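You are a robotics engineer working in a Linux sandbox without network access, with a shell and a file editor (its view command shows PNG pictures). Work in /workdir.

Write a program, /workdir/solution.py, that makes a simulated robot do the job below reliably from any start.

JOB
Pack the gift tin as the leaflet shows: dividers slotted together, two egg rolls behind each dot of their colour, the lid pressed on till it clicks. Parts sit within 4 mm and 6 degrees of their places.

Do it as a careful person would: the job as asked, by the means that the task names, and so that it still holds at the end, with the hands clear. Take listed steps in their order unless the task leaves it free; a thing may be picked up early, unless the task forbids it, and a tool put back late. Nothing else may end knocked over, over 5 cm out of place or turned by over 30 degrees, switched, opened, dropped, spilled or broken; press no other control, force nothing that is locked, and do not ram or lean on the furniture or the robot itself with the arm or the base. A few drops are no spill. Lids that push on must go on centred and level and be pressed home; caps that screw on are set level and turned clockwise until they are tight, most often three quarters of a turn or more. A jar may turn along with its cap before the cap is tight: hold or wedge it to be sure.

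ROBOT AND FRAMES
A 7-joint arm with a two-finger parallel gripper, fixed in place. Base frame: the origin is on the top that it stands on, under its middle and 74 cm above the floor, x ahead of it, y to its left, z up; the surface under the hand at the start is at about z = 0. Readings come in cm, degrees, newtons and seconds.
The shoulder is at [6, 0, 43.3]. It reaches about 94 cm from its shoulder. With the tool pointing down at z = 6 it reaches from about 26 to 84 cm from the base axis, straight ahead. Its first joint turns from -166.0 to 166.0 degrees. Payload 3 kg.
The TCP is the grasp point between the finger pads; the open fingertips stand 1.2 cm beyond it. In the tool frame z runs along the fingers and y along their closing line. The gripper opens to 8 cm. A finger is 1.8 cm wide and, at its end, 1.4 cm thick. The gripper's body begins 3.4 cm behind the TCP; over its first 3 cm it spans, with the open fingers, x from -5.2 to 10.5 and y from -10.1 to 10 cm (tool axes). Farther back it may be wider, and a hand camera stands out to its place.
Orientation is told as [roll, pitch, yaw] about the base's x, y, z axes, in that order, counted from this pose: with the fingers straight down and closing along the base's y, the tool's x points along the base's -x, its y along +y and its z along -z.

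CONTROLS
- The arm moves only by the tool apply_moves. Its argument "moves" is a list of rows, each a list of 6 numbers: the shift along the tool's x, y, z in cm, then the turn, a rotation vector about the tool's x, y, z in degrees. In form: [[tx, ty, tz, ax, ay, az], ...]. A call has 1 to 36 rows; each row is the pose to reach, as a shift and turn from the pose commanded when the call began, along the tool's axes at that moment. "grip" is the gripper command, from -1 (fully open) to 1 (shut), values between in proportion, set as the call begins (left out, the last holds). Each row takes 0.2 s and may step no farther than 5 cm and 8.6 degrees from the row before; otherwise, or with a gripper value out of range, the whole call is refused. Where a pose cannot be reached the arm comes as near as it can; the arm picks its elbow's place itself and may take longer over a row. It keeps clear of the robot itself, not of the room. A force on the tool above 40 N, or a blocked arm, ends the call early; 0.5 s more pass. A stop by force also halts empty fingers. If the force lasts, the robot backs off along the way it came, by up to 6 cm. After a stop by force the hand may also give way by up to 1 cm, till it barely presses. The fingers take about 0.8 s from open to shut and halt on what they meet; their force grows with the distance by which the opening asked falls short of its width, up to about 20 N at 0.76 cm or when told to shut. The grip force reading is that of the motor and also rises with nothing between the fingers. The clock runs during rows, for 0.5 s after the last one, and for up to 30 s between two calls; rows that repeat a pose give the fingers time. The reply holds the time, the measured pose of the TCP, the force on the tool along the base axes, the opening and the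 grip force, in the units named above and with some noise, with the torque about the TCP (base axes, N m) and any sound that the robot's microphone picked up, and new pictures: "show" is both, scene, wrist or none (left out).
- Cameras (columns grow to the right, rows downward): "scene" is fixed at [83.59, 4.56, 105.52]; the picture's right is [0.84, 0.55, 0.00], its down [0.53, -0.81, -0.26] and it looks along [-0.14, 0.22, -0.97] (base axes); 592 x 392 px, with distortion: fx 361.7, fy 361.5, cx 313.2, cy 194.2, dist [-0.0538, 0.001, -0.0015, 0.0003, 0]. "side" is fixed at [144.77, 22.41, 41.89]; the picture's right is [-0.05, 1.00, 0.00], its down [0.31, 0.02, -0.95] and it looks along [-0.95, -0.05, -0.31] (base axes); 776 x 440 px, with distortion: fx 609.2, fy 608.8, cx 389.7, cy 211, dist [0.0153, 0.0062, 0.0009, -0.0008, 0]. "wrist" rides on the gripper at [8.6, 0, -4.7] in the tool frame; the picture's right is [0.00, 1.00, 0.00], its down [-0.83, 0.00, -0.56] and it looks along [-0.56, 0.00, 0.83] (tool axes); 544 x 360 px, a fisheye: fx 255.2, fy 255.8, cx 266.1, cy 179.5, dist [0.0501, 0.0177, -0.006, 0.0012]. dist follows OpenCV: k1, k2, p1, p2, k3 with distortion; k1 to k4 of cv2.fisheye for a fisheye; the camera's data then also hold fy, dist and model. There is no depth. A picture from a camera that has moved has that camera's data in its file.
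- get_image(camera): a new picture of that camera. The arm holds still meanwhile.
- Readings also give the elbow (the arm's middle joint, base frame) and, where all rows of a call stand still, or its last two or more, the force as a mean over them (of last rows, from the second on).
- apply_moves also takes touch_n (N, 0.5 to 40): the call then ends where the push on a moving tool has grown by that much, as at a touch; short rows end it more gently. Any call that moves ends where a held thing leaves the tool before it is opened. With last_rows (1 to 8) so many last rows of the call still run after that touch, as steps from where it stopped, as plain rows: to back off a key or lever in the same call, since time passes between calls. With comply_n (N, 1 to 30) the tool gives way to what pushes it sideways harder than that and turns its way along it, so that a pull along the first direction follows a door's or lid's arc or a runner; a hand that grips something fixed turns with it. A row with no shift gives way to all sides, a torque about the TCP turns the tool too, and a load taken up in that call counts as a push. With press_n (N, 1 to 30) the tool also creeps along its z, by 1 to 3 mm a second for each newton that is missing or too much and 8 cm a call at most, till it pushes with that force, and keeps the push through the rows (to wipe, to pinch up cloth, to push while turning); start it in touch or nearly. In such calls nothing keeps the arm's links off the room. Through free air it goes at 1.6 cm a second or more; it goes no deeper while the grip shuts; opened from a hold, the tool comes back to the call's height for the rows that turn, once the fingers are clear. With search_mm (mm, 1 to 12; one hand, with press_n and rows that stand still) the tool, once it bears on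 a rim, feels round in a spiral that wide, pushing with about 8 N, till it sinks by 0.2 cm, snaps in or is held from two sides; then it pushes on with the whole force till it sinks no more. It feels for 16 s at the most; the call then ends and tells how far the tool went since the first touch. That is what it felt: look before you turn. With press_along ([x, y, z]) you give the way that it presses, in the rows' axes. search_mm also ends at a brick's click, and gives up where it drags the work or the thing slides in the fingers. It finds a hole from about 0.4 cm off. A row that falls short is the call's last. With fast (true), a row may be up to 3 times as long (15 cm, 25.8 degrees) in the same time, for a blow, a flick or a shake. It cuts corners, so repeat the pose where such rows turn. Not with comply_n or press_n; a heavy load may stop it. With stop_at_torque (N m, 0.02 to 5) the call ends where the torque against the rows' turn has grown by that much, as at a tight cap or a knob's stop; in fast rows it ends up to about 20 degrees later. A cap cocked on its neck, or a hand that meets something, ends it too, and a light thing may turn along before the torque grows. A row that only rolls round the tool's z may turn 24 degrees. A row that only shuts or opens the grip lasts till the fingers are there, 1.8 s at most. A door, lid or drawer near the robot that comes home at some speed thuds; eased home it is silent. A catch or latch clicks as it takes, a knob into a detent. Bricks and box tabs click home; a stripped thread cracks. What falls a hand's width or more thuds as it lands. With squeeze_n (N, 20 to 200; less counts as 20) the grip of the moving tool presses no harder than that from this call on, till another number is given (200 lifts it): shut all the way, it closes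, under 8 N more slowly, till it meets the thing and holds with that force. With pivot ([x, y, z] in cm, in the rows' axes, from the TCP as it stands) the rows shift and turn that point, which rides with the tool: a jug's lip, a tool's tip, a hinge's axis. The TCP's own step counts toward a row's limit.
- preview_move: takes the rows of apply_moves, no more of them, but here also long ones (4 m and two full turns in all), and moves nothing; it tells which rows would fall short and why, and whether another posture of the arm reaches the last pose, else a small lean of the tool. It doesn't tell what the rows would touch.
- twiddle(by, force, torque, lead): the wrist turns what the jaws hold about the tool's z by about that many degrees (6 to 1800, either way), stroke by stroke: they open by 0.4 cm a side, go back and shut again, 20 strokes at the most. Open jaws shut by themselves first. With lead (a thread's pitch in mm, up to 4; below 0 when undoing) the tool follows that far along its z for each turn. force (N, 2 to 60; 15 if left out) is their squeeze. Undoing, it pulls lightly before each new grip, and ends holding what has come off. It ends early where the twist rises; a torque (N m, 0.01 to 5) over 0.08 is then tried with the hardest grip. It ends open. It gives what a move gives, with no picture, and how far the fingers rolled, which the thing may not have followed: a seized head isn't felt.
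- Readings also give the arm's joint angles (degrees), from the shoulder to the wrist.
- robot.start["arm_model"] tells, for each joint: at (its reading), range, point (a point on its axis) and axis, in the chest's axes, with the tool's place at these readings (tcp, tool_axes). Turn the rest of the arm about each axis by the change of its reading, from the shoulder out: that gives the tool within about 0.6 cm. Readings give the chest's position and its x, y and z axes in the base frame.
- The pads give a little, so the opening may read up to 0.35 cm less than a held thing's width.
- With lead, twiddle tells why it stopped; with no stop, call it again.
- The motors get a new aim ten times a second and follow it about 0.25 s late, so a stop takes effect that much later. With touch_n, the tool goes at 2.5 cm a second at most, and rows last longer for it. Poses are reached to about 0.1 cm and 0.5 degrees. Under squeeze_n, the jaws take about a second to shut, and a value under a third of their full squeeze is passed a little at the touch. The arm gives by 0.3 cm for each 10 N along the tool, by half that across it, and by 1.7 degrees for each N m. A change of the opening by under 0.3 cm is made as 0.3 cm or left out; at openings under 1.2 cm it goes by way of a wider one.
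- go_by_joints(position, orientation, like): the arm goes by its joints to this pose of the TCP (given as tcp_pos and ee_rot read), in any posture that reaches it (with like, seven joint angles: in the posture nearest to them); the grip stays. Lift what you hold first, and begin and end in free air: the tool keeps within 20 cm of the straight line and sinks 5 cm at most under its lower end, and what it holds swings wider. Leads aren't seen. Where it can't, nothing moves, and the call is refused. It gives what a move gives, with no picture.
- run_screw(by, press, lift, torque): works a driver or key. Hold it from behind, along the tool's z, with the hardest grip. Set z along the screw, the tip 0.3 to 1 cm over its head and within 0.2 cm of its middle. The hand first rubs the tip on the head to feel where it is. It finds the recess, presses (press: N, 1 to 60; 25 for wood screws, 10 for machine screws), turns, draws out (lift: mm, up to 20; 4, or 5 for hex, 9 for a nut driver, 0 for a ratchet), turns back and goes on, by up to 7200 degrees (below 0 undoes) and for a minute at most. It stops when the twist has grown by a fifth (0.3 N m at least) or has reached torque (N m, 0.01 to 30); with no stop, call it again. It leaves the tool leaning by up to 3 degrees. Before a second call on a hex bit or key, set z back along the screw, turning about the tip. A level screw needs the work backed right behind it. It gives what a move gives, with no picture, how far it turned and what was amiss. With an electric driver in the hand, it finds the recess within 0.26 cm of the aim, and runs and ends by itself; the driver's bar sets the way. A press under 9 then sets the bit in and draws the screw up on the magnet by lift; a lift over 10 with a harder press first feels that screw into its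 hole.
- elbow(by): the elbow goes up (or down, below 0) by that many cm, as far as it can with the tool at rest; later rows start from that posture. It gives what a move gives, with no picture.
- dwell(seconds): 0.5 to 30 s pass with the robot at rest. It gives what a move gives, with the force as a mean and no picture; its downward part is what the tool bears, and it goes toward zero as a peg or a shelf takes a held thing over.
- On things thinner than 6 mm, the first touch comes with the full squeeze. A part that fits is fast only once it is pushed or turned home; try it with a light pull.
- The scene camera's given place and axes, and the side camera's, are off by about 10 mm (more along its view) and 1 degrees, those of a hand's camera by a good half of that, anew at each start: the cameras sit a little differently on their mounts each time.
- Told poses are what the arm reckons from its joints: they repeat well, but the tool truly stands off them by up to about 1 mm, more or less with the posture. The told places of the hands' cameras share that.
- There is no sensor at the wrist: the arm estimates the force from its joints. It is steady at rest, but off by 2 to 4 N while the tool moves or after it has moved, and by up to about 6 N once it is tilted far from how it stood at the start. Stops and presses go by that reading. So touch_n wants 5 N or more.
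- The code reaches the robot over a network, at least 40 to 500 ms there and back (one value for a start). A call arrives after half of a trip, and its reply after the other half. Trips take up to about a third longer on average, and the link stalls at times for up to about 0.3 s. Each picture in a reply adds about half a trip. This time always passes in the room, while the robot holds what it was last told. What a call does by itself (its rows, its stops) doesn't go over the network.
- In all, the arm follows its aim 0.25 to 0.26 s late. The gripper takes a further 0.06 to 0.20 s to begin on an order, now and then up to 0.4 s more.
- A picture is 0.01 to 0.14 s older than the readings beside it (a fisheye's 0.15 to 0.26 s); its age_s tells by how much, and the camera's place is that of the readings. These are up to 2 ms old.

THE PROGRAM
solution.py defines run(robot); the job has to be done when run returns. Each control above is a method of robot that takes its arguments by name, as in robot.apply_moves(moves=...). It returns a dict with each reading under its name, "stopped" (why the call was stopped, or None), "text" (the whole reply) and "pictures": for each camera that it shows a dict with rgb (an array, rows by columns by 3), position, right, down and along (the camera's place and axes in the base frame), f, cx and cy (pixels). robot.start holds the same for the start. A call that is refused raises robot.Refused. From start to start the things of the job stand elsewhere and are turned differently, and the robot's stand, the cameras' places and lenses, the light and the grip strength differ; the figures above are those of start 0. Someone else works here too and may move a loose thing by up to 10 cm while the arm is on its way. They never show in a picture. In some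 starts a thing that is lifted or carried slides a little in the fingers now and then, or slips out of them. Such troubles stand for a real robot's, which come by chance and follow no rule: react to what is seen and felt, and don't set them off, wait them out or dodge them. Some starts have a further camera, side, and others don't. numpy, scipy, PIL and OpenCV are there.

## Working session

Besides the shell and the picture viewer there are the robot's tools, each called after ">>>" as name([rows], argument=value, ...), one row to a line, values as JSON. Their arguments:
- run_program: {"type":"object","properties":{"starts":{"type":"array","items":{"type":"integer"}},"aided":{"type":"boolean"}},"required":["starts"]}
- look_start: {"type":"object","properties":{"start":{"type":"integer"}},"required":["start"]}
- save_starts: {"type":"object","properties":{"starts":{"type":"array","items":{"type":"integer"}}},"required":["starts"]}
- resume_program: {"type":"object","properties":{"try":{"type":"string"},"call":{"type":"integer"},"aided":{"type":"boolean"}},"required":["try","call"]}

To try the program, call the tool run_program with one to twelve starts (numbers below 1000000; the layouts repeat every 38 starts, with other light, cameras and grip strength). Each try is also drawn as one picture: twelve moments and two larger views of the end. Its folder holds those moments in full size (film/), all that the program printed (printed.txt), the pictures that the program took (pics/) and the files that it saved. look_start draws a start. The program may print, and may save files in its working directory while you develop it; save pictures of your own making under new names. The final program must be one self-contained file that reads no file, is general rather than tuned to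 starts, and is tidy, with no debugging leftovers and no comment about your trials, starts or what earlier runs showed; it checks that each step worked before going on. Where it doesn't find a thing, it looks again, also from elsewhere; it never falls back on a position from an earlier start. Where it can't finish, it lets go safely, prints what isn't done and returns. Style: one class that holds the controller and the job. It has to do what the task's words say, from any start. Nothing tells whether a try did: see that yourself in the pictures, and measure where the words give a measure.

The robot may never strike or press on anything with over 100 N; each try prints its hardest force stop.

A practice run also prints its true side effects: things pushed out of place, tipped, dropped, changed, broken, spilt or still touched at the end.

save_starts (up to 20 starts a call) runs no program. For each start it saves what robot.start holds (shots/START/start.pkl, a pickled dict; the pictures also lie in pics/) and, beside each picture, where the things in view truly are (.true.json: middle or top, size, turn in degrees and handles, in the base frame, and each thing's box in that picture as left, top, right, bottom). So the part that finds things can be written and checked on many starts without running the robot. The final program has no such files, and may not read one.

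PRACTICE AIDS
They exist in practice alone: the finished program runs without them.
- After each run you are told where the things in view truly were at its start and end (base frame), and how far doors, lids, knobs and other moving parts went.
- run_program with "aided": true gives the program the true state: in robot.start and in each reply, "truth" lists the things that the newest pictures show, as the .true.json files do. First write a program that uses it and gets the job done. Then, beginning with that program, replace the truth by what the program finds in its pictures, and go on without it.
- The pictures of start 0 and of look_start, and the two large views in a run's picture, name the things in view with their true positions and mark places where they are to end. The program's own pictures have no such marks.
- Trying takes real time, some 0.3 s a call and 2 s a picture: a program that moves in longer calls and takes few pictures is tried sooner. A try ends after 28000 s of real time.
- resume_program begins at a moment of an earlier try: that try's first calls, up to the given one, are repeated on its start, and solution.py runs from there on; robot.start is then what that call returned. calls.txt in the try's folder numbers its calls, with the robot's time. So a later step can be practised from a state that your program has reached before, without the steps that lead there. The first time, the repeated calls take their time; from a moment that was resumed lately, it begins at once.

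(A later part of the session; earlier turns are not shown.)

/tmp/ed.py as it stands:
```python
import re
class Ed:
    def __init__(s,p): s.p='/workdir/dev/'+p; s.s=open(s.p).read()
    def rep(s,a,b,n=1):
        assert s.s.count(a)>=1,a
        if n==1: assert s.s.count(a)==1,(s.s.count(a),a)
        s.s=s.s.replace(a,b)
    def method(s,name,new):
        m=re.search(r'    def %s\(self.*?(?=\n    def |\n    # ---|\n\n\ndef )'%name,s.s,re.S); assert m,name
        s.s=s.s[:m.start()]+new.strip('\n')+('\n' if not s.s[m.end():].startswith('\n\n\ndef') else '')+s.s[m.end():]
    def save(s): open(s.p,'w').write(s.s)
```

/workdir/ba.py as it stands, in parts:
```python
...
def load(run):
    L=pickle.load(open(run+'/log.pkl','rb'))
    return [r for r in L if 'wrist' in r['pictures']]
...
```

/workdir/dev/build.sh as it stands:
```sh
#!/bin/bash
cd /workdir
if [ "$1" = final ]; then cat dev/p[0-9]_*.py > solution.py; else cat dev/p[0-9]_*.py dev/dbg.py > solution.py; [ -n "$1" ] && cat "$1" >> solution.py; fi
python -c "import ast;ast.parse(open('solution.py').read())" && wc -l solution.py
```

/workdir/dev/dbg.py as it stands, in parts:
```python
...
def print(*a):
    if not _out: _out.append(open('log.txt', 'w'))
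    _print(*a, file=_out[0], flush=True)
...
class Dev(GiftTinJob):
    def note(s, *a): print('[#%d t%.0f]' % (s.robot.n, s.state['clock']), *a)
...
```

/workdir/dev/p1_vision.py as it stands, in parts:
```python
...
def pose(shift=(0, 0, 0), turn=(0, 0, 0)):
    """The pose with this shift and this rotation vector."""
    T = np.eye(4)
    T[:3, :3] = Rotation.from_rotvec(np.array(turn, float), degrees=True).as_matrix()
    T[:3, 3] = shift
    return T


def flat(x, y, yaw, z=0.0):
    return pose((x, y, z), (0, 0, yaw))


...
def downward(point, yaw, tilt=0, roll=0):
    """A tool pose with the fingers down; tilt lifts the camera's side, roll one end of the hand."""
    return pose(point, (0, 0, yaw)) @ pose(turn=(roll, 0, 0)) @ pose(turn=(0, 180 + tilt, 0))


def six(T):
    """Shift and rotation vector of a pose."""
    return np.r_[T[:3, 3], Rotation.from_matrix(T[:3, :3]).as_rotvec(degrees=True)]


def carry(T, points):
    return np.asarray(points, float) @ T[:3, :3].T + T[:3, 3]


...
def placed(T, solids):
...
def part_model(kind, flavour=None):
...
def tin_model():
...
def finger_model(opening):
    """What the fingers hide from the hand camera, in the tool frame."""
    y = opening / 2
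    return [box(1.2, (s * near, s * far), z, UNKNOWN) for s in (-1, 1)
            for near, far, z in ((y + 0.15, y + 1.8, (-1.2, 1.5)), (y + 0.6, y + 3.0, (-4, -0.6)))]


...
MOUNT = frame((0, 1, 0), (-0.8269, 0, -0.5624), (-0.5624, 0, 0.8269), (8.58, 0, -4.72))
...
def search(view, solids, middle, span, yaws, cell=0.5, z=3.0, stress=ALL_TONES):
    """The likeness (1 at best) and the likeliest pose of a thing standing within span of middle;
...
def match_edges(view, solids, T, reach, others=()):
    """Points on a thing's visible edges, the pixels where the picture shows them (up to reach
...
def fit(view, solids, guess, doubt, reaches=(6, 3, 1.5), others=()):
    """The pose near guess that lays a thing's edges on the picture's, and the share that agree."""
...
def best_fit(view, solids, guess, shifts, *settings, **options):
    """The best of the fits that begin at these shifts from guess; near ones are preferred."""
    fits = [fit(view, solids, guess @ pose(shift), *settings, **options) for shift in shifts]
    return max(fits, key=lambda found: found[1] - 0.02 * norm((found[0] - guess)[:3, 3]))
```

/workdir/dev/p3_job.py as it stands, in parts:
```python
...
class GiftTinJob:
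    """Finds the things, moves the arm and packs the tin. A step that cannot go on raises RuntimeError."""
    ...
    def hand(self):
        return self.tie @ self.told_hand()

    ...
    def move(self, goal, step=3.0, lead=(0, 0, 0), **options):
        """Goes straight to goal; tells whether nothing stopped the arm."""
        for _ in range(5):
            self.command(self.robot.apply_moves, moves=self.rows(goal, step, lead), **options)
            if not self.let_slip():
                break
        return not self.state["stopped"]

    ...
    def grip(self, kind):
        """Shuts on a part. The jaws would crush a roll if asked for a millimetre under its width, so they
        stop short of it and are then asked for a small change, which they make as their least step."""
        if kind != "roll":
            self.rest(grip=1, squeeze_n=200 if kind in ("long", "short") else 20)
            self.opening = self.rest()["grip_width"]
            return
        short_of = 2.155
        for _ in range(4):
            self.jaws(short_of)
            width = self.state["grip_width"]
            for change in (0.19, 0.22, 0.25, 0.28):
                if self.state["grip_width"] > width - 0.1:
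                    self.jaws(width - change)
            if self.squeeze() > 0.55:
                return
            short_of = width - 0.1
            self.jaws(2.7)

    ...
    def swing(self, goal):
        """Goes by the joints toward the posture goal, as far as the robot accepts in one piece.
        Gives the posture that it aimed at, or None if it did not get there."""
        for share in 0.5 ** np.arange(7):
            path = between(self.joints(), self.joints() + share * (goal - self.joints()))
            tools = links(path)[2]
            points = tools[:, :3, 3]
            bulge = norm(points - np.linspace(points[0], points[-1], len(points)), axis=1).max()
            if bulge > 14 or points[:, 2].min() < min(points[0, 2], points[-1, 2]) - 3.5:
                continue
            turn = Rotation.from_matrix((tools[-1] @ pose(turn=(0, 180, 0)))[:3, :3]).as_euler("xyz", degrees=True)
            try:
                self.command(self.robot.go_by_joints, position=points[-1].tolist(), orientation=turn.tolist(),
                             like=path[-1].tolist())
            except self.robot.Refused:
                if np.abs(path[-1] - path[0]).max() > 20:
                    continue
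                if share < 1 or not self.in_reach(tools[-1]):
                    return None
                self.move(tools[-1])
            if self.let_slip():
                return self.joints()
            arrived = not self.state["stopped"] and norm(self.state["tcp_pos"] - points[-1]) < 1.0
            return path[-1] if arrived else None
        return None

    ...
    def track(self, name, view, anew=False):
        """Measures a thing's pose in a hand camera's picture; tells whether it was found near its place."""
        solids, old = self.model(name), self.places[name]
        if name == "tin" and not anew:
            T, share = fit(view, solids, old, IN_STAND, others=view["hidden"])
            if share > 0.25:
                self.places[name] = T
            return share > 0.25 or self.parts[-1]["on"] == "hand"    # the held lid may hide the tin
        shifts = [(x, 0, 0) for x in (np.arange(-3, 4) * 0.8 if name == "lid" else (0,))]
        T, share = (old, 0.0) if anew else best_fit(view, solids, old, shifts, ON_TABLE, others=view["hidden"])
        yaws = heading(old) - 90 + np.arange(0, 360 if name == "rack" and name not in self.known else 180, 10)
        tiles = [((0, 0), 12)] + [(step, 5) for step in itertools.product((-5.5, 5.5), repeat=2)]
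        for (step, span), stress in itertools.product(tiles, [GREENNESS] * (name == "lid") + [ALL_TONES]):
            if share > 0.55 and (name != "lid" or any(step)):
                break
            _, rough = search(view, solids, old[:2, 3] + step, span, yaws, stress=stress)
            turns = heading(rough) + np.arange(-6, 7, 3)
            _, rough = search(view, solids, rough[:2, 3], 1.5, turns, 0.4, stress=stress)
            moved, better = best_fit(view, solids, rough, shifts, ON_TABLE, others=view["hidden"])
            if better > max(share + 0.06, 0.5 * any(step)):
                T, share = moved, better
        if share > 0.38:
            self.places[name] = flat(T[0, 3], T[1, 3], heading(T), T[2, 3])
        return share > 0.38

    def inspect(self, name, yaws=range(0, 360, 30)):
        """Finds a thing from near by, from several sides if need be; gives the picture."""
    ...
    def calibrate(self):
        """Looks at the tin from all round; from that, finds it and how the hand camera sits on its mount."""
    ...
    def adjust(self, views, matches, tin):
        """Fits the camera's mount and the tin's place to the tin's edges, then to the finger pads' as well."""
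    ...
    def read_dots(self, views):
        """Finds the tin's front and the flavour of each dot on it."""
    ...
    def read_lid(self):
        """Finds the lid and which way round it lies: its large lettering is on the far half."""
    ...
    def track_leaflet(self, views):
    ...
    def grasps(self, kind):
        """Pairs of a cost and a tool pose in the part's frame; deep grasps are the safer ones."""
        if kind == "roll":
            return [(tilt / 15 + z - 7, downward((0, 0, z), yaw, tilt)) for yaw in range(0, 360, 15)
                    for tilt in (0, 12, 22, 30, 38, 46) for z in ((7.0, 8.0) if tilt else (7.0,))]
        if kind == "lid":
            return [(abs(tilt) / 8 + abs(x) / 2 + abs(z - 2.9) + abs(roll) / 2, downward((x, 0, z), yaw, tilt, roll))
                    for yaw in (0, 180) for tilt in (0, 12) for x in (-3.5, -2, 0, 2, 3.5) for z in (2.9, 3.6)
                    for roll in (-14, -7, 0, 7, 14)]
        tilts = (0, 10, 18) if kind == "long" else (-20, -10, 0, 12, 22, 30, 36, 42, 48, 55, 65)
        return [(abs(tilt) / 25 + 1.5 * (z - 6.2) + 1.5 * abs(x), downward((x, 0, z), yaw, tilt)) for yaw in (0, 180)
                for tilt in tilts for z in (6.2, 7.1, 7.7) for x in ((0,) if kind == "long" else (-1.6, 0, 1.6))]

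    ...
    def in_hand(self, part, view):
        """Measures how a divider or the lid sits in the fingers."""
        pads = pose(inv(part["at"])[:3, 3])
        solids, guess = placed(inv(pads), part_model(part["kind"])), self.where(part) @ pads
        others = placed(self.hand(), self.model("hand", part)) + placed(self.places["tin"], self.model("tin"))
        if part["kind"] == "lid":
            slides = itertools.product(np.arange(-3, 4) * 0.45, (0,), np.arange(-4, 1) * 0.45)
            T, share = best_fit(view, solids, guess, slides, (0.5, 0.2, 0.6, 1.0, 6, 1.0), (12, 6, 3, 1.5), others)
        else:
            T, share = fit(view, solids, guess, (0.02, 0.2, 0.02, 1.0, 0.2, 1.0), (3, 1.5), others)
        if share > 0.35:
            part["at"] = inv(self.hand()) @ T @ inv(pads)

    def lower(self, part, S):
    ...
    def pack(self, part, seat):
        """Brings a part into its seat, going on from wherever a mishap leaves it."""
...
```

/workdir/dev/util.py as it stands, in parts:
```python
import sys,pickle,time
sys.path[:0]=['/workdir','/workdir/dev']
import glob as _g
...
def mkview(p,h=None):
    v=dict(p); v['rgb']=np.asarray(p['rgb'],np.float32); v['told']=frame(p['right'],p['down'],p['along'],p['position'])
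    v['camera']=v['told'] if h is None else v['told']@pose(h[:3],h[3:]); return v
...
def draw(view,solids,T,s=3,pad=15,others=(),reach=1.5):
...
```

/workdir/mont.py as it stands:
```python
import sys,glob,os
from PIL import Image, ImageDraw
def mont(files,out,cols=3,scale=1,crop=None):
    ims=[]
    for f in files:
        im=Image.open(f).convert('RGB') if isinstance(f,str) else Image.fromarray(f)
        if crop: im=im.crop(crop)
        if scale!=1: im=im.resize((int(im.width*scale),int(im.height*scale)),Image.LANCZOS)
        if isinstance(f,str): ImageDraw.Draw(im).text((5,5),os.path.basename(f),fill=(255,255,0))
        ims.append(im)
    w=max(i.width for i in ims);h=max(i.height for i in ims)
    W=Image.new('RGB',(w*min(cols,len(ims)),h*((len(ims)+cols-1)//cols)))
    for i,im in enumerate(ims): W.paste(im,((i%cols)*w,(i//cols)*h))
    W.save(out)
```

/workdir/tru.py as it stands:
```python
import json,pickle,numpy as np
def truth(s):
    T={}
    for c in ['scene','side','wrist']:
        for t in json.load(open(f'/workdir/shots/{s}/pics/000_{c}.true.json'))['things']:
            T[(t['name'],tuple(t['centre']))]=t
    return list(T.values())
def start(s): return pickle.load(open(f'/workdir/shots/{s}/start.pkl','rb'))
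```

View /workdir/v/a.png

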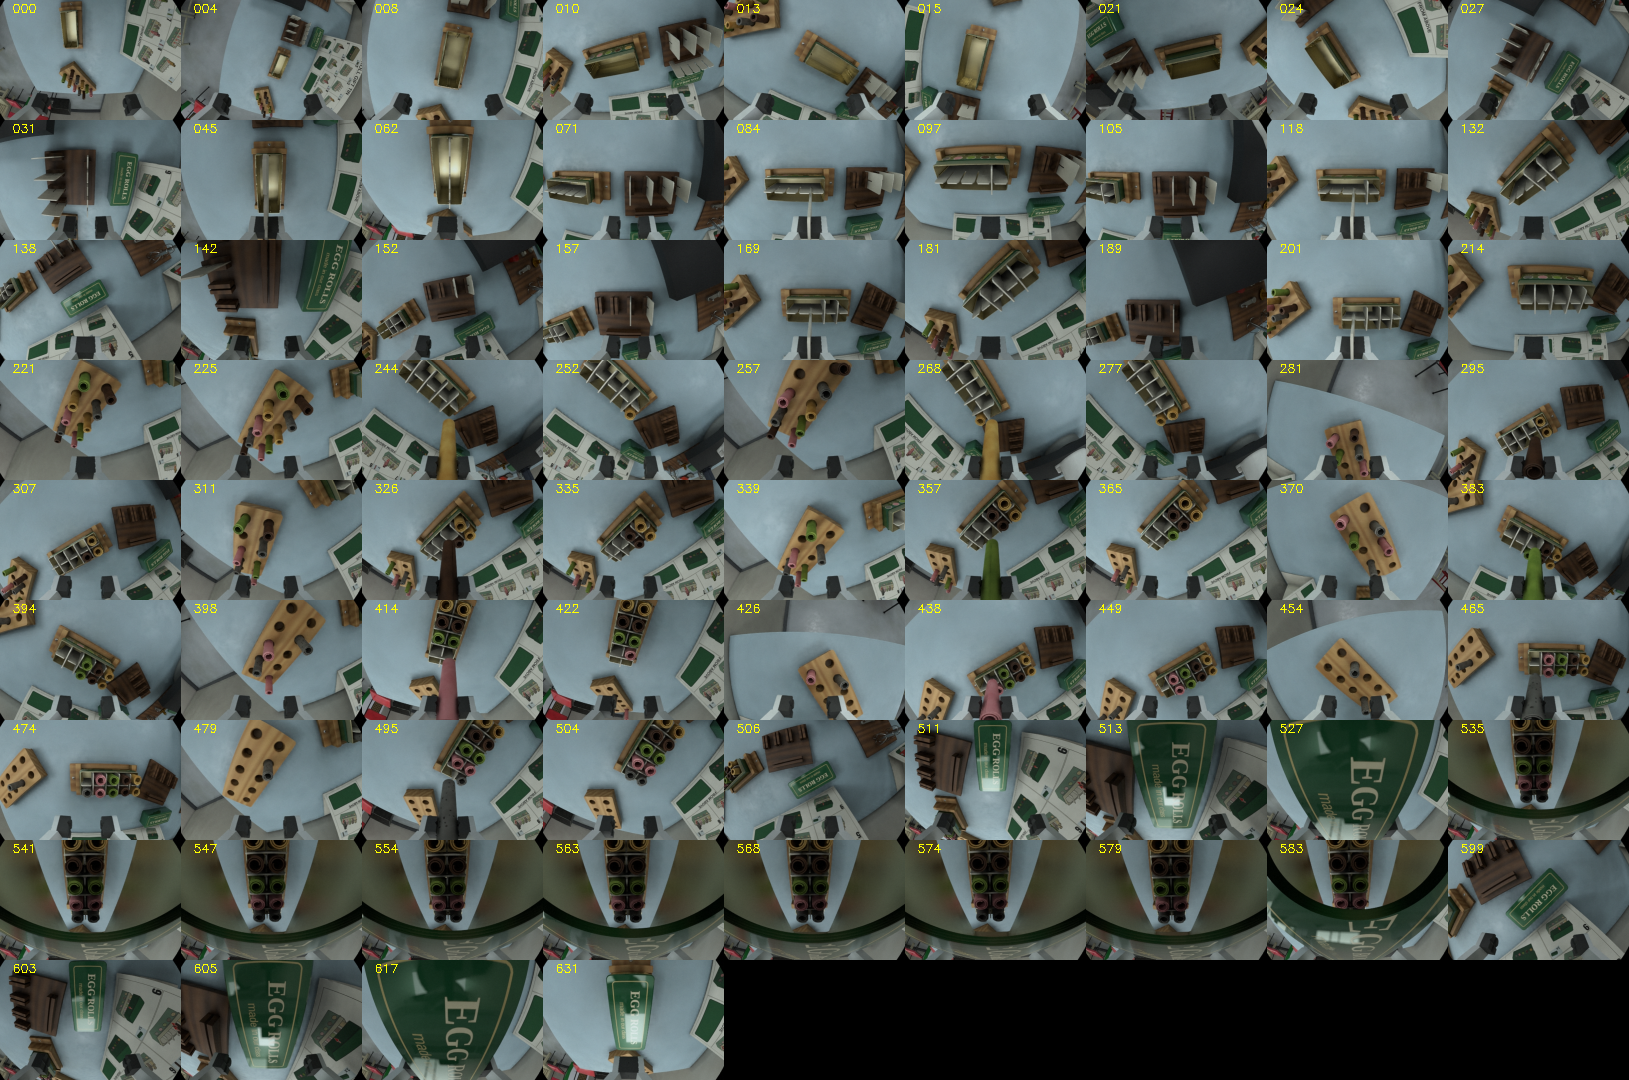

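View /workdir/v/b.png

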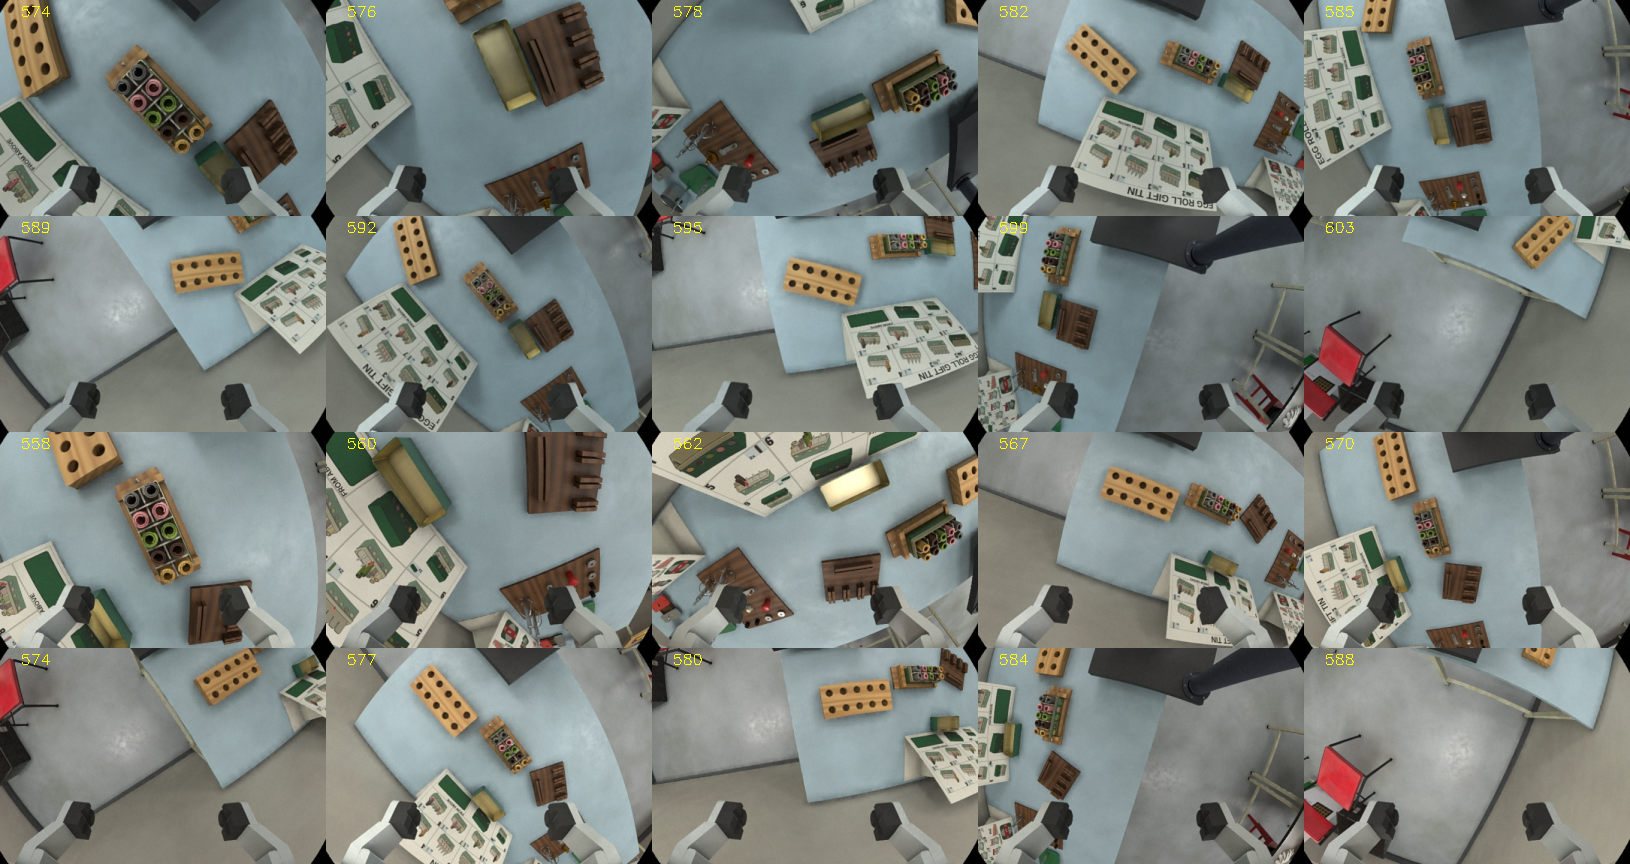

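```bash
cd /workdir; cat > /tmp/s151.py <<'EOF'
import sys,glob,json; sys.path.insert(0,'/workdir/dev')
from util import *
ims=[]
for n in (513,527,535,583,599,617):
    f=f'/workdir/runs/041_start151/pics/{n}_wrist.png'; im=cv2.imread(f); c=json.load(open(f[:-3]+'json')); c['rgb']=im[...,::-1]
    v=mkview(c); H=v['told']@inv(MOUNT); print(n,H[:3,3],Rotation.from_matrix((H@pose(turn=(0,180,0)))[:3,:3]).as_euler('xyz',degrees=True))
    cv2.putText(im,str(n),(40,20),0,0.6,(0,255,255),2); ims.append(im)
cv2.imwrite('/workdir/v/a.png',np.vstack([np.hstack(ims[:3]),np.hstack(ims[3:])]))
EOF
python /tmp/s151.py; tail -125 runs/041_start151/calls.txt | head -75 | tr '\n' ';' | sed 's/apply_moves/am/g; s/go_by_joints/gj/g; s/ s / /g'; grep -h "in_hand" runs/03[689]*/log.txt | awk '{print $4,$5}' | grep , | tr -d '[],' | sort -n | awk '{printf "%s ",$1}'
```

```text
513 [26.18 37.82  6.62] [-0.01 -0.15  0.61]
527 [50.06 21.67 16.09] [ 0.14  0.32 -0.02]
535 [51.34 21.59 15.97] [3.07 0.74 0.48]
583 [51.54 21.99 16.04] [3.06 0.14 0.56]
599 [26.01 39.61 15.26] [-0.02 24.78 45.38]
617 [50.12 21.7  16.19] [ 0.06  0.54 -0.05]
457 665.8 am;458 669.6 am;459 671.9 gj;460 672.9 gj;461 673.0 preview_move;462 673.7 am;463 677.8 am;464 678.5 am;465 684.6 am;466 685.6 am;467 686.5 am;468 687.5 am;469 688.4 am;470 690.0 am;471 690.7 am;472 692.9 am;473 694.8 am;474 697.1 gj;475 698.1 gj;476 698.1 preview_move;477 698.9 am;478 710.6 am;479 711.6 am;480 712.5 am;481 713.5 am;482 715.8 am;483 717.2 am;484 719.0 am;485 719.7 am;486 731.1 am;487 733.5 am;488 734.9 am;489 736.6 am;490 737.4 am;491 747.1 am;492 748.0 am;493 750.4 am;494 751.8 am;495 753.5 am;496 754.3 am;497 764.8 am;498 765.7 am;499 766.6 am;500 769.0 am;501 770.4 am;502 772.3 am;503 773.1 am;504 781.4 am;505 782.4 am;506 783.4 am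;507 784.3 am;508 786.6 am;509 788.0 am;510 790.0 am;511 790.7 am;512 800.9 am;513 803.2 am;514 804.6 am;515 806.4 am;516 807.1 am;517 817.9 am;518 820.2 am;519 821.7 am;520 823.6 am;521 824.4 am;522 834.1 am;523 836.5 am;524 837.8 am;525 839.5 am;526 840.3 am;527 848.5 am;528 850.9 am;529 852.4 am;530 853.1 am;531 862.2 am;0.66 0.67 0.67 0.68 0.73 0.75 0.75 0.76 0.77 0.78 0.78 0.79 0.79 0.79 0.8 0.81 0.81 0.82 0.82 0.82 0.82 0.83 0.83 0.83 0.83 0.83 0.83 0.83 0.84 0.84 0.84 0.85 0.85 0.85 
```

View /workdir/v/a.png

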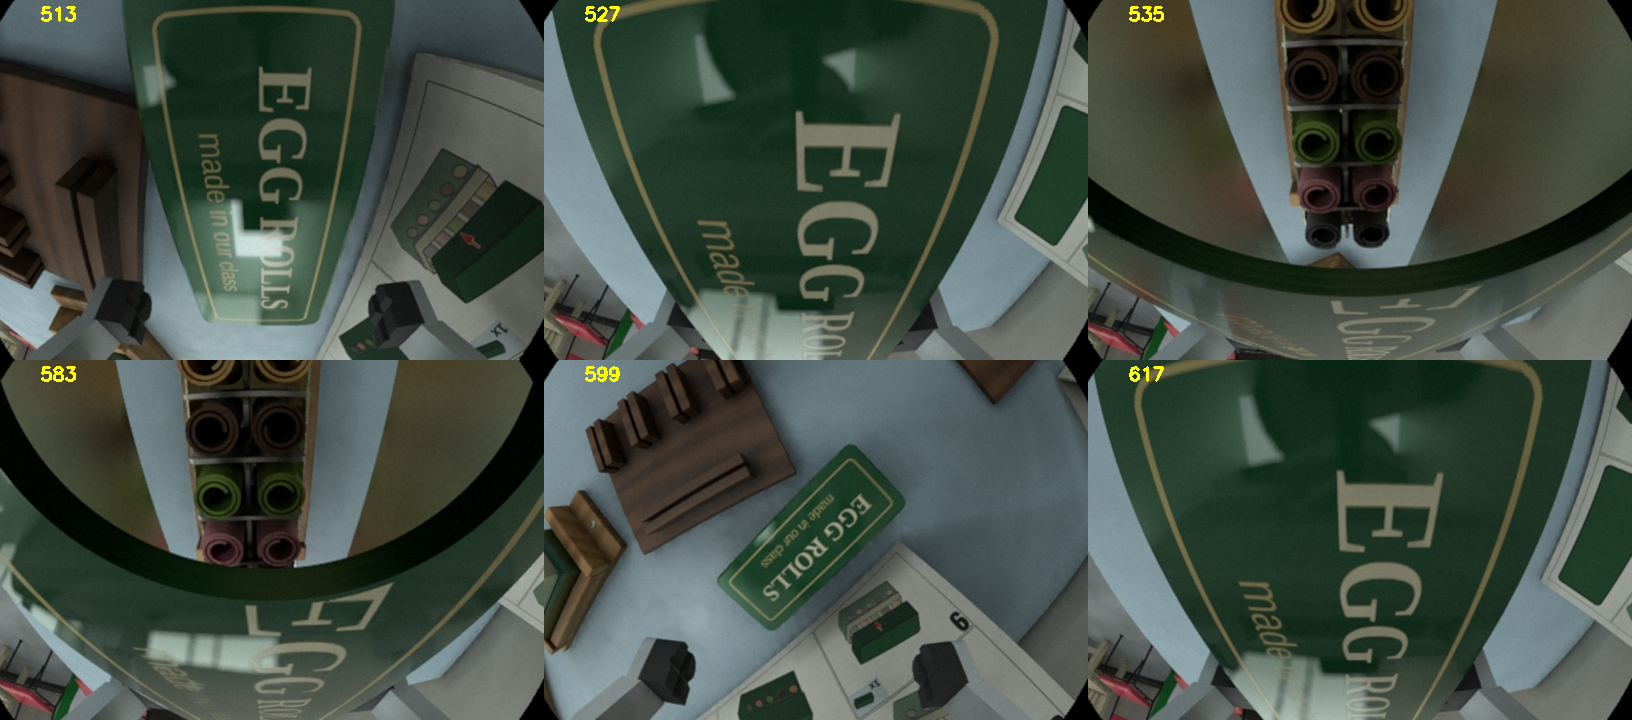

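```bash
cd /workdir; cat > /tmp/s151.py <<'EOF'
import sys,glob,json; sys.path.insert(0,'/workdir/dev')
from util import *
def load(n,run='041_start151'):
    f=f'/workdir/runs/{run}/pics/{n:03d}_wrist.png'; c=json.load(open(f[:-3]+'json')); c['rgb']=cv2.imread(f)[...,::-1]; return mkview(c)
class R: start=dict(grip_width=8)
j=GiftTinJob(R); tin=flat(48.1,21.75,0); views=[];matches=[]
for n in (8,10,13,15,21,24):
    v=load(n); v['hidden']=placed(v['told']@inv(MOUNT),finger_model(8))
    l,T=search(v,tin_model(),tin[:2,3],6,np.arange(-12,13,3),0.4); T,s=fit(v,tin_model(),T,(1,1,1,1,1,3),(7,4,2),v['hidden'])
    views.append(v); matches.append(match_edges(v,tin_model(),T,2,v['hidden']))
j.adjust(views,matches,tin); print(six(j.lens),six(j.places['tin']))
out=[]
for n in (527,617):
    v=load(n); v['camera']=v['told']@j.lens; H=v['told']@inv(MOUNT); at=inv(downward((2,0,3.6),0))
    out.append((v,H,at))
    pads=pose(inv(at)[:3,3]); solids,guess=placed(inv(pads),part_model('lid')),H@at@pads
    others=placed(H,finger_model(5.88))+placed(j.places['tin'],tin_model())
    res=[]
    for sl in itertools.product(np.arange(-3,4)*0.45,(0,),np.arange(-4,1)*0.45):
        T,s=fit(v,solids,guess@pose(sl),(0.5,0.2,0.6,1.0,6,1.0),(12,6,3,1.5),others)
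        res.append((s-0.02*norm((T-guess)[:3,3]),s,sl,six(inv(guess)@T),T))
    res.sort(key=lambda r:-r[0])
    for r in res[:9]+[r for r in res if norm(r[2])<0.01]: print(n,'%.2f %.2f'%r[:2],np.array(r[2]),r[3])
    out[-1]+=(draw(v,solids,res[0][4],2,500,others),)
    out.append((v,H,at,draw(v,solids,[r for r in res if norm(r[2])<0.01][0][4],2,500,others)))
pickle.dump([o[:3] for o in out[::2]]+[j.places['tin']],open('/tmp/s151.pkl','wb'))
im=np.vstack([np.hstack([out[0][3],out[1][3]]),np.hstack([out[2][3],out[3][3]])]); cv2.imwrite('/workdir/v/a.png',cv2.resize(im,None,fx=.7,fy=.7,interpolation=cv2.INTER_AREA)[...,::-1])
EOF
timeout 120 python /tmp/s151.py
```

```text
[ 0.27 -0.19  1.66 -0.04 -0.1  -0.12] [48.   21.76  0.    0.    0.   -0.07]
527 0.73 0.73 [ 0.    0.   -0.45] [-0.01 -0.   -0.01  0.11 -0.05 -0.35]
527 0.69 0.72 [-1.35  0.    0.  ] [-1.32  0.06 -0.01 -3.21 -0.11 -0.44]
527 0.69 0.69 [0. 0. 0.] [-0.01  0.   -0.01 -0.11  0.01 -0.31]
527 0.66 0.68 [-1.35  0.   -0.45] [-1.35  0.01 -0.01 -0.14  0.   -0.45]
527 0.65 0.66 [-0.45  0.   -0.45] [-0.46  0.   -0.01 -0.16 -0.07 -0.39]
527 0.65 0.66 [-0.9   0.   -0.45] [-0.9   0.01 -0.01 -0.2  -0.07 -0.4 ]
527 0.64 0.65 [-0.45  0.    0.  ] [-0.39  0.04 -0.01 -2.3  -0.1  -0.42]
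527 0.62 0.64 [-0.9  0.   0. ] [-0.85  0.05 -0.01 -2.77 -0.1  -0.44]
527 0.36 0.39 [1.35 0.   0.  ] [ 1.39 -0.01 -0.01 -0.17 -0.05 -0.37]
527 0.69 0.69 [0. 0. 0.] [-0.01  0.   -0.01 -0.11  0.01 -0.31]
617 0.71 0.71 [-0.45  0.    0.  ] [-0.19  0.05  0.05 -2.82 -0.39 -0.21]
617 0.69 0.71 [-0.9  0.   0. ] [-0.88  0.06  0.04 -3.1  -0.39 -0.21]
617 0.68 0.70 [-1.35  0.    0.  ] [-1.34  0.06  0.04 -3.23 -0.38 -0.22]
617 0.68 0.70 [-1.35  0.   -0.45] [-1.4   0.06  0.04 -3.26 -0.36 -0.22]
617 0.66 0.66 [0. 0. 0.] [-0.02  0.01  0.05 -0.2  -0.25 -0.07]
617 0.57 0.58 [-0.9   0.   -0.45] [-0.85  0.04  0.05 -2.53 -1.21 -0.89]
617 0.56 0.57 [-0.45  0.   -0.45] [-0.41  0.04  0.05 -2.5  -1.12 -0.82]
617 0.35 0.38 [1.35 0.   0.  ] [ 1.38  0.    0.06 -0.22 -0.33 -0.16]
617 0.33 0.34 [ 0.    0.   -0.45] [ 0.12  0.3  -0.35  0.76 -0.67 -0.47]
617 0.66 0.66 [0. 0. 0.] [-0.02  0.01  0.05 -0.2  -0.25 -0.07]
```

View /workdir/v/a.png

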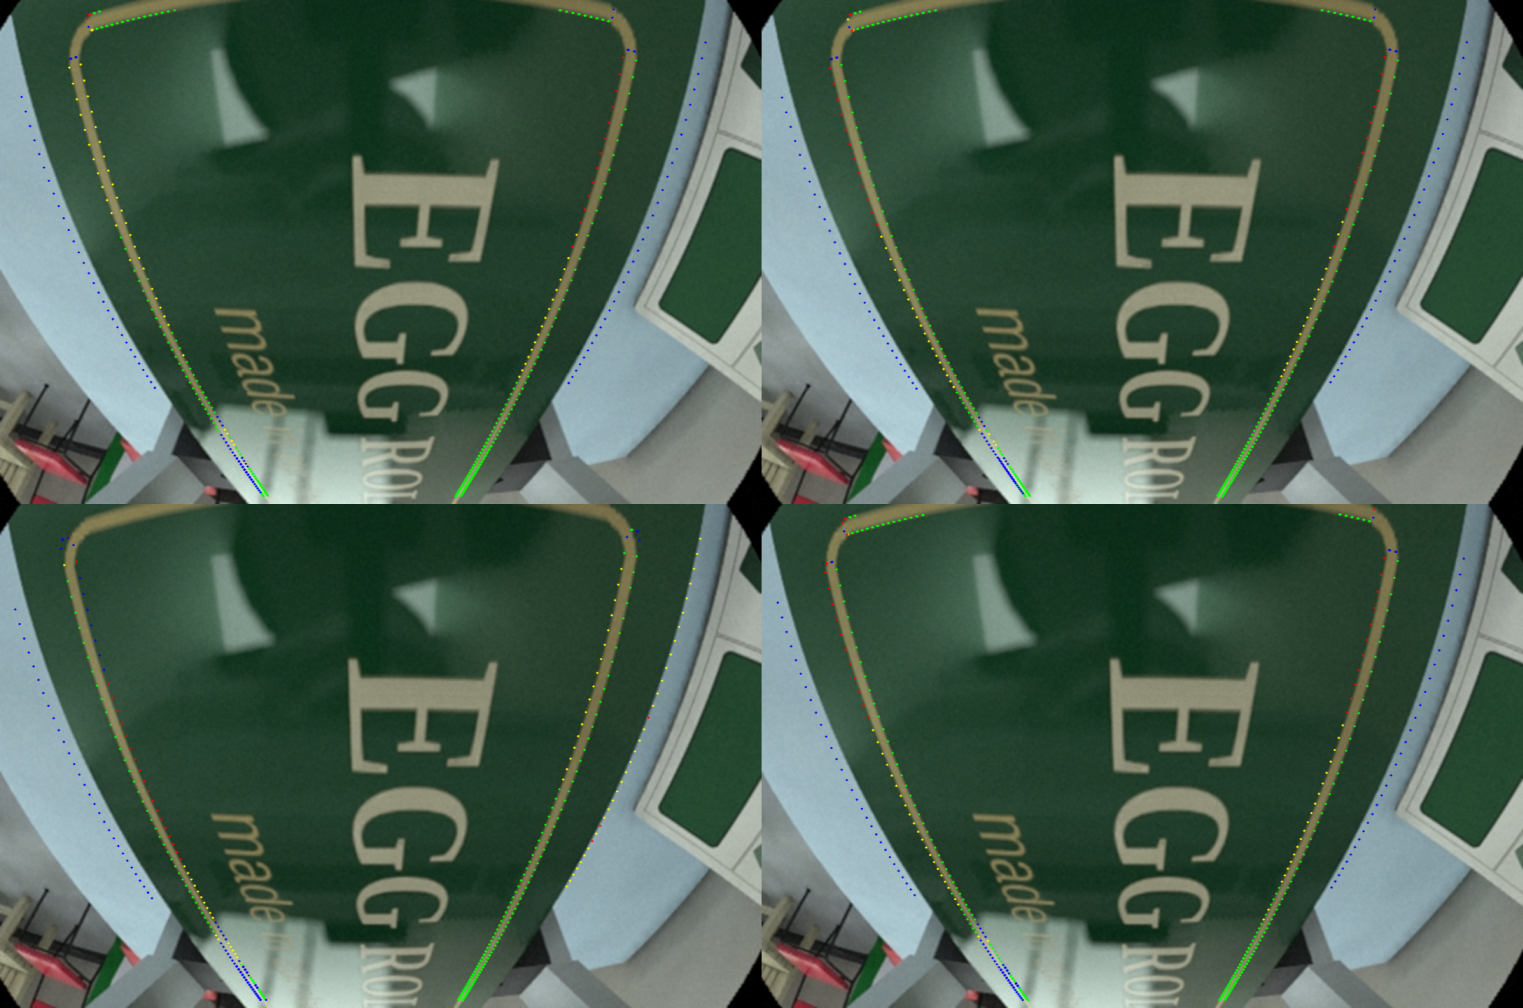

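```bash
cd /tmp; cat > /tmp/e5.py <<'EOF'
from ed import Ed
e=Ed('p1_vision.py')
s=open('/workdir/dev/p1_vision.py').read().rstrip('\n')+'''


def fit_held_lid(view, guess, pads, others):
    """The pose of the lid in the fingers, which may have slid or swung about the pads, and the share of edges
    that agree. Its long lines fit however far it has slid along them, so the lines across it weigh extra."""
    body, *lines = placed(inv(pads), part_model("lid"))
    body = dict(body, edges=body["edges"][:8])    # only its foot is sharp from so near
    fits = []
    for slide in itertools.product(np.arange(-3, 4) * 0.45, (0,), np.arange(-4, 1) * 0.45):
        T, share = fit(view, [body] + lines, guess @ pads @ pose(slide), (0.5, 0.2, 0.6, 1, 6, 1), (12, 6, 3, 1.5), others)
        _, across = fit(view, lines[1::2], T, [0.001] * 6, (1.5,), others + placed(T, [body]))
        fits.append((share + across / 3 - 0.06 * norm((T - guess @ pads)[:3, 3]), T @ inv(pads), share))
    return max(fits, key=lambda found: found[0])[1:]


'''
open('/workdir/dev/p1_vision.py','w').write(s)
EOF
cp -r /workdir/dev /tmp/dev_v2_backup 2>/dev/null; tail -c 200 /workdir/dev/p1_vision.py | cat -A | tail -4; python /tmp/e5.py
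cat > /tmp/ih.py <<'EOF'
import sys,glob; sys.path.insert(0,'/workdir/dev')
from util import *
cv2.setNumThreads(1)
half=int(sys.argv[1]); rng=np.random.default_rng(half)
if half==0:
    *S,tin=pickle.load(open('/tmp/s151.pkl','rb'))
    import json
    for n in (535,583):
        f=f'/workdir/runs/041_start151/pics/{n:03d}_wrist.png'; c=json.load(open(f[:-3]+'json')); c['rgb']=cv2.imread(f)[...,::-1]; v=mkview(c); v['camera']=v['told']@inv(S[0][0]['told'])@S[0][0]['camera']; S.append((v,v['told']@inv(MOUNT),S[0][2]))
    for v,H,at in S:
        T,s=fit_held_lid(v,H@at,pose(inv(at)[:3,3]),placed(H,finger_model(5.88))+placed(tin,tin_model())); print('151 %.2f'%s,six(inv(H@at)@T),flush=True)
for f in sorted(glob.glob('/workdir/runs/03[89]_start*/log.pkl'))[half::2][:10]:
    for L in [L for L in pickle.load(open(f,'rb')) if L['parts'][-1]['on']=='hand'][:1]:
        t=[t for t in L['truth'] if 'lid' in t['name']][0]; v=mkview(L['pic']); v['camera']=v['told']@L['lens']; H=L['hand']; at=L['parts'][-1]['at']
        others=placed(H,finger_model(5.88))+placed(L['places']['tin'],tin_model())
        off=pose((rng.uniform(-1.2,1.2),0,rng.uniform(0,1.5)),(0,rng.uniform(-4,4),0)) if rng.random()<0.6 else np.eye(4)
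        pads=pose(inv(at)[:3,3]); g=H@at@pads@off@inv(pads)
        T,s=fit_held_lid(v,g,pads,others)
        print(f[14:26],'grasp',pads[:3,3],'off',six(off)[[0,2,4]],'%.2f'%s,'vs belief',six(inv(H@at)@T),'true err',(t['centre']-carry(T,(0,0,2.175)))@T[:3,:3],t['tilt'],flush=True)
EOF
(timeout 200 python /tmp/ih.py 0 > /tmp/ls0.txt 2>&1 & timeout 200 python /tmp/ih.py 1 > /tmp/ls1.txt 2>&1; wait); cat /tmp/ls0.txt /tmp/ls1.txt
```

```text
    fits = [fit(view, solids, guess @ pose(shift), *settings, **options) for shift in shifts]$
    return max(fits, key=lambda found: found[1] - 0.02 * norm((found[0] - guess)[:3, 3]))$
$
$
151 0.84 [-0.01  0.01 -0.01  0.02 -0.   -0.32]
151 0.82 [-0.    0.01  0.05  0.01 -0.27 -0.09]
151 0.10 [ 0.36  0.06 -0.17  0.01  1.27  0.24]
151 0.30 [-1.64 -0.05 -0.41 -0.05 10.15 -0.26]
038_start111 grasp [ 0.02 -0.    2.95] off [0. 0. 0.] 0.93 vs belief [ 0.02 -0.01  0.04  0.02  0.05 -0.1 ] true err [-0.19 -0.05 -0.04] 0
038_start113 grasp [2.02 0.   3.59] off [-1.1   0.02  2.51] 0.93 vs belief [ 0.08 -0.01  0.02 -0.18 -0.12 -0.07] true err [ 0.1  -0.02 -0.03] 0
038_start118 grasp [-0.05 -0.    2.92] off [0. 0. 0.] 0.94 vs belief [-0.01 -0.   -0.03  0.16  0.14  0.03] true err [ 0.01  0.02 -0.01] 1
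038_start120 grasp [ 0.02 -0.    2.9 ] off [0. 0. 0.] 0.93 vs belief [ 0.03 -0.01 -0.02 -0.09  0.34 -0.18] true err [ 0.    0.04 -0.03] 1
038_start122 grasp [-0.04  0.    2.87] off [0. 0. 0.] 0.84 vs belief [-0.08 -0.    0.    0.03 -0.1  -0.11] true err [-0.04 -0.06 -0.04] 1
039_start116 grasp [-0.03  0.    2.87] off [ 1.04  1.22 -3.98] 0.73 vs belief [-0.03 -0.01 -0.09 -0.12 -0.24 -0.05] true err [-0.04 -0.02 -0.04] 0
039_start125 grasp [-0.01 -0.    2.89] off [0. 0. 0.] 0.85 vs belief [-0.02 -0.01  0.03  0.01  0.21  0.  ] true err [ 0.07  0.07 -0.06] 0
039_start127 grasp [ 0.08 -0.    2.94] off [0.55 0.26 2.91] 0.89 vs belief [-0.   -0.02  0.01 -0.06  0.05 -0.08] true err [-0.05  0.04 -0.06] 0
039_start129 grasp [-0.03 -0.    2.88] off [-0.48  0.63 -3.77] 0.92 vs belief [ 0.03 -0.02  0.02  0.01 -0.03  0.01] true err [-0.08  0.09 -0.03] 0
038_start112 grasp [-0.01  0.02  3.57] off [1.08 0.22 3.59] 0.93 vs belief [-0.    0.05 -0.03  0.09  0.19 -0.04] true err [-0.03  0.08 -0.09] 1
038_start114 grasp [ 0.04 -0.    2.88] off [-0.18  1.24 -0.73] 0.93 vs belief [ 0.05 -0.    0.02  0.09  0.18 -0.11] true err [-0.07  0.08 -0.09] 0
038_start117 grasp [-0.01 -0.    2.88] off [-1.13  1.13  0.31] 0.94 vs belief [ 0.09 -0.01 -0.1   0.07  0.18 -0.07] true err [-0.19  0.07 -0.06] 1
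038_start119 grasp [-0.01 -0.    2.87] off [ 0.69  0.45 -0.37] 0.87 vs belief [ 0.03 -0.01 -0.04  0.04  0.1  -0.07] true err [-0.13 -0.13 -0.05] 0
038_start121 grasp [0.01 0.   2.89] off [-0.23  0.31 -1.9 ] 0.84 vs belief [ 0.   -0.01 -0.01 -0.01 -0.22 -0.11] true err [ 0.08 -0.01 -0.08] 0
038_start123 grasp [-0.01 -0.    2.89] off [0. 0. 0.] 0.90 vs belief [ 0.03 -0.02  0.04 -0.14  0.12 -0.12] true err [-0.16  0.12 -0.06] 0
039_start124 grasp [ 0.03 -0.    2.9 ] off [-0.04  1.47  3.69] 0.92 vs belief [0.01 0.01 0.04 0.23 0.14 0.04] true err [-0.08 -0.17 -0.04] 0
039_start126 grasp [-0.04 -0.    2.91] off [0. 0. 0.] 0.92 vs belief [ 0.02 -0.02 -0.01 -0.06  0.35 -0.05] true err [-0.06 -0.09 -0.08] 0
039_start128 grasp [-0.07  0.    3.66] off [-0.54  0.24  3.76] 0.92 vs belief [-0.03 -0.01  0.03 -0.12 -0.17  0.04] true err [ 0.03 -0.01 -0.08] 1
039_start130 grasp [-0.01 -0.    2.92] off [-0.92  0.94  2.21] 0.88 vs belief [ 0.02 -0.01 -0.    0.07  0.05  0.17] true err [ 0.01  0.07 -0.03] 0
```

```bash
cd /tmp; cat > /tmp/e6.py <<'EOF'
from ed import Ed
e=Ed('p1_vision.py')
a=open('/workdir/dev/p1_vision.py').read()
old=a[a.index('def fit_held_lid'):]
e.rep(old,'''def fit_held_lid(view, solids, guess, others):
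    """Like fit, for a lid that may have slid or swung in the fingers. Its long lines fit however far it has
    slid along them, so the lines across it weigh extra."""
    body, *lines = solids
    body = dict(body, edges=body["edges"][:8])    # from so near, only its foot has sharp edges
    fits = []
    for slide in itertools.product(np.arange(-3, 4) * 0.45, (0,), np.arange(-4, 1) * 0.45):
        T, share = fit(view, [body, *lines], guess @ pose(slide), (0.5, 0.2, 0.6, 1, 6, 1), (12, 6, 3, 1.5), others)
        _, across = fit(view, lines[1::2], T, [0.001] * 6, (1.5,), others + placed(T, [body]))
        fits.append((share + across / 3 - 0.06 * norm((T - guess)[:3, 3]), T, share))
    return max(fits, key=lambda found: found[0])[1:]


''')
e.save()
e=Ed('p3_job.py')
e.rep('''        """Measures how a divider or the lid sits in the fingers."""''','''        """Measures how a divider or the lid sits in the fingers; tells whether that could be made out."""''')
e.rep('''            slides = itertools.product(np.arange(-3, 4) * 0.45, (0,), np.arange(-4, 1) * 0.45)
            T, share = best_fit(view, solids, guess, slides, (0.5, 0.2, 0.6, 1.0, 6, 1.0), (12, 6, 3, 1.5), others)
''','''            T, share = fit_held_lid(view, solids, guess, others)
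''')
e.rep('''        if share > 0.35:
            part["at"] = inv(self.hand()) @ T @ inv(pads)
''','''        if share > 0.38:
            part["at"] = inv(self.hand()) @ T @ inv(pads)
        return share > 0.38
''')
e.rep('''            if kind != "roll":
                self.in_hand(part, view)
''','''            measured = kind != "roll" and self.in_hand(part, view)
            if kind == "lid" and not measured:
                break
''')
e.rep('''            return [(abs(tilt) / 8 + abs(x) / 2 + abs(z - 2.9) + abs(roll) / 2, downward((x, 0, z), yaw, tilt, roll))
                    for yaw in (0, 180) for tilt in (0, 12) for x in (-3.5, -2, 0, 2, 3.5) for z in (2.9, 3.6)
                    for roll in (-14, -7, 0, 7, 14)]
''','''            # Taken at x > 0, the lid's end reaches out of the hand camera's picture.
            return [(tilt / 8 + abs(x) / 2 + max(x, 0) + abs(z - 2.9) + abs(roll) / 2,
                     flat(0, 0, yaw) @ downward((x, 0, z), 0, tilt, roll))
                    for yaw in (0, 180) for tilt in (0, 12) for x in (-3.5, -2, 0, 2, 3.5) for z in (2.9, 3.6)
                    for roll in (-14, -7, 0, 7, 14)]
''')
e.save()
EOF
python /tmp/e6.py
cat > /tmp/lid2.py <<'EOF'
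def work(s):
    views = s.calibrate(); s.read_dots(views); s.track_leaflet(views); s.inspect("rack")
    s.read_lid(); s.pack(s.parts[-1], flat(0, 0, 0, 6.2))
_ih = Dev.in_hand
def in_hand(s, part, view):
    r = _ih(s, part, view)
    if not part.get('once') and s.robot.n % 2:
        part['once'] = True; s.note('FORCED UNMEASURED'); return False
    return r
Dev.work, Dev.in_hand = work, in_hand
EOF
cd /workdir; dev/build.sh /tmp/lid2.py; awk 'length>120' dev/p[0-9]_*.py
```

```text
1448 solution.py
```

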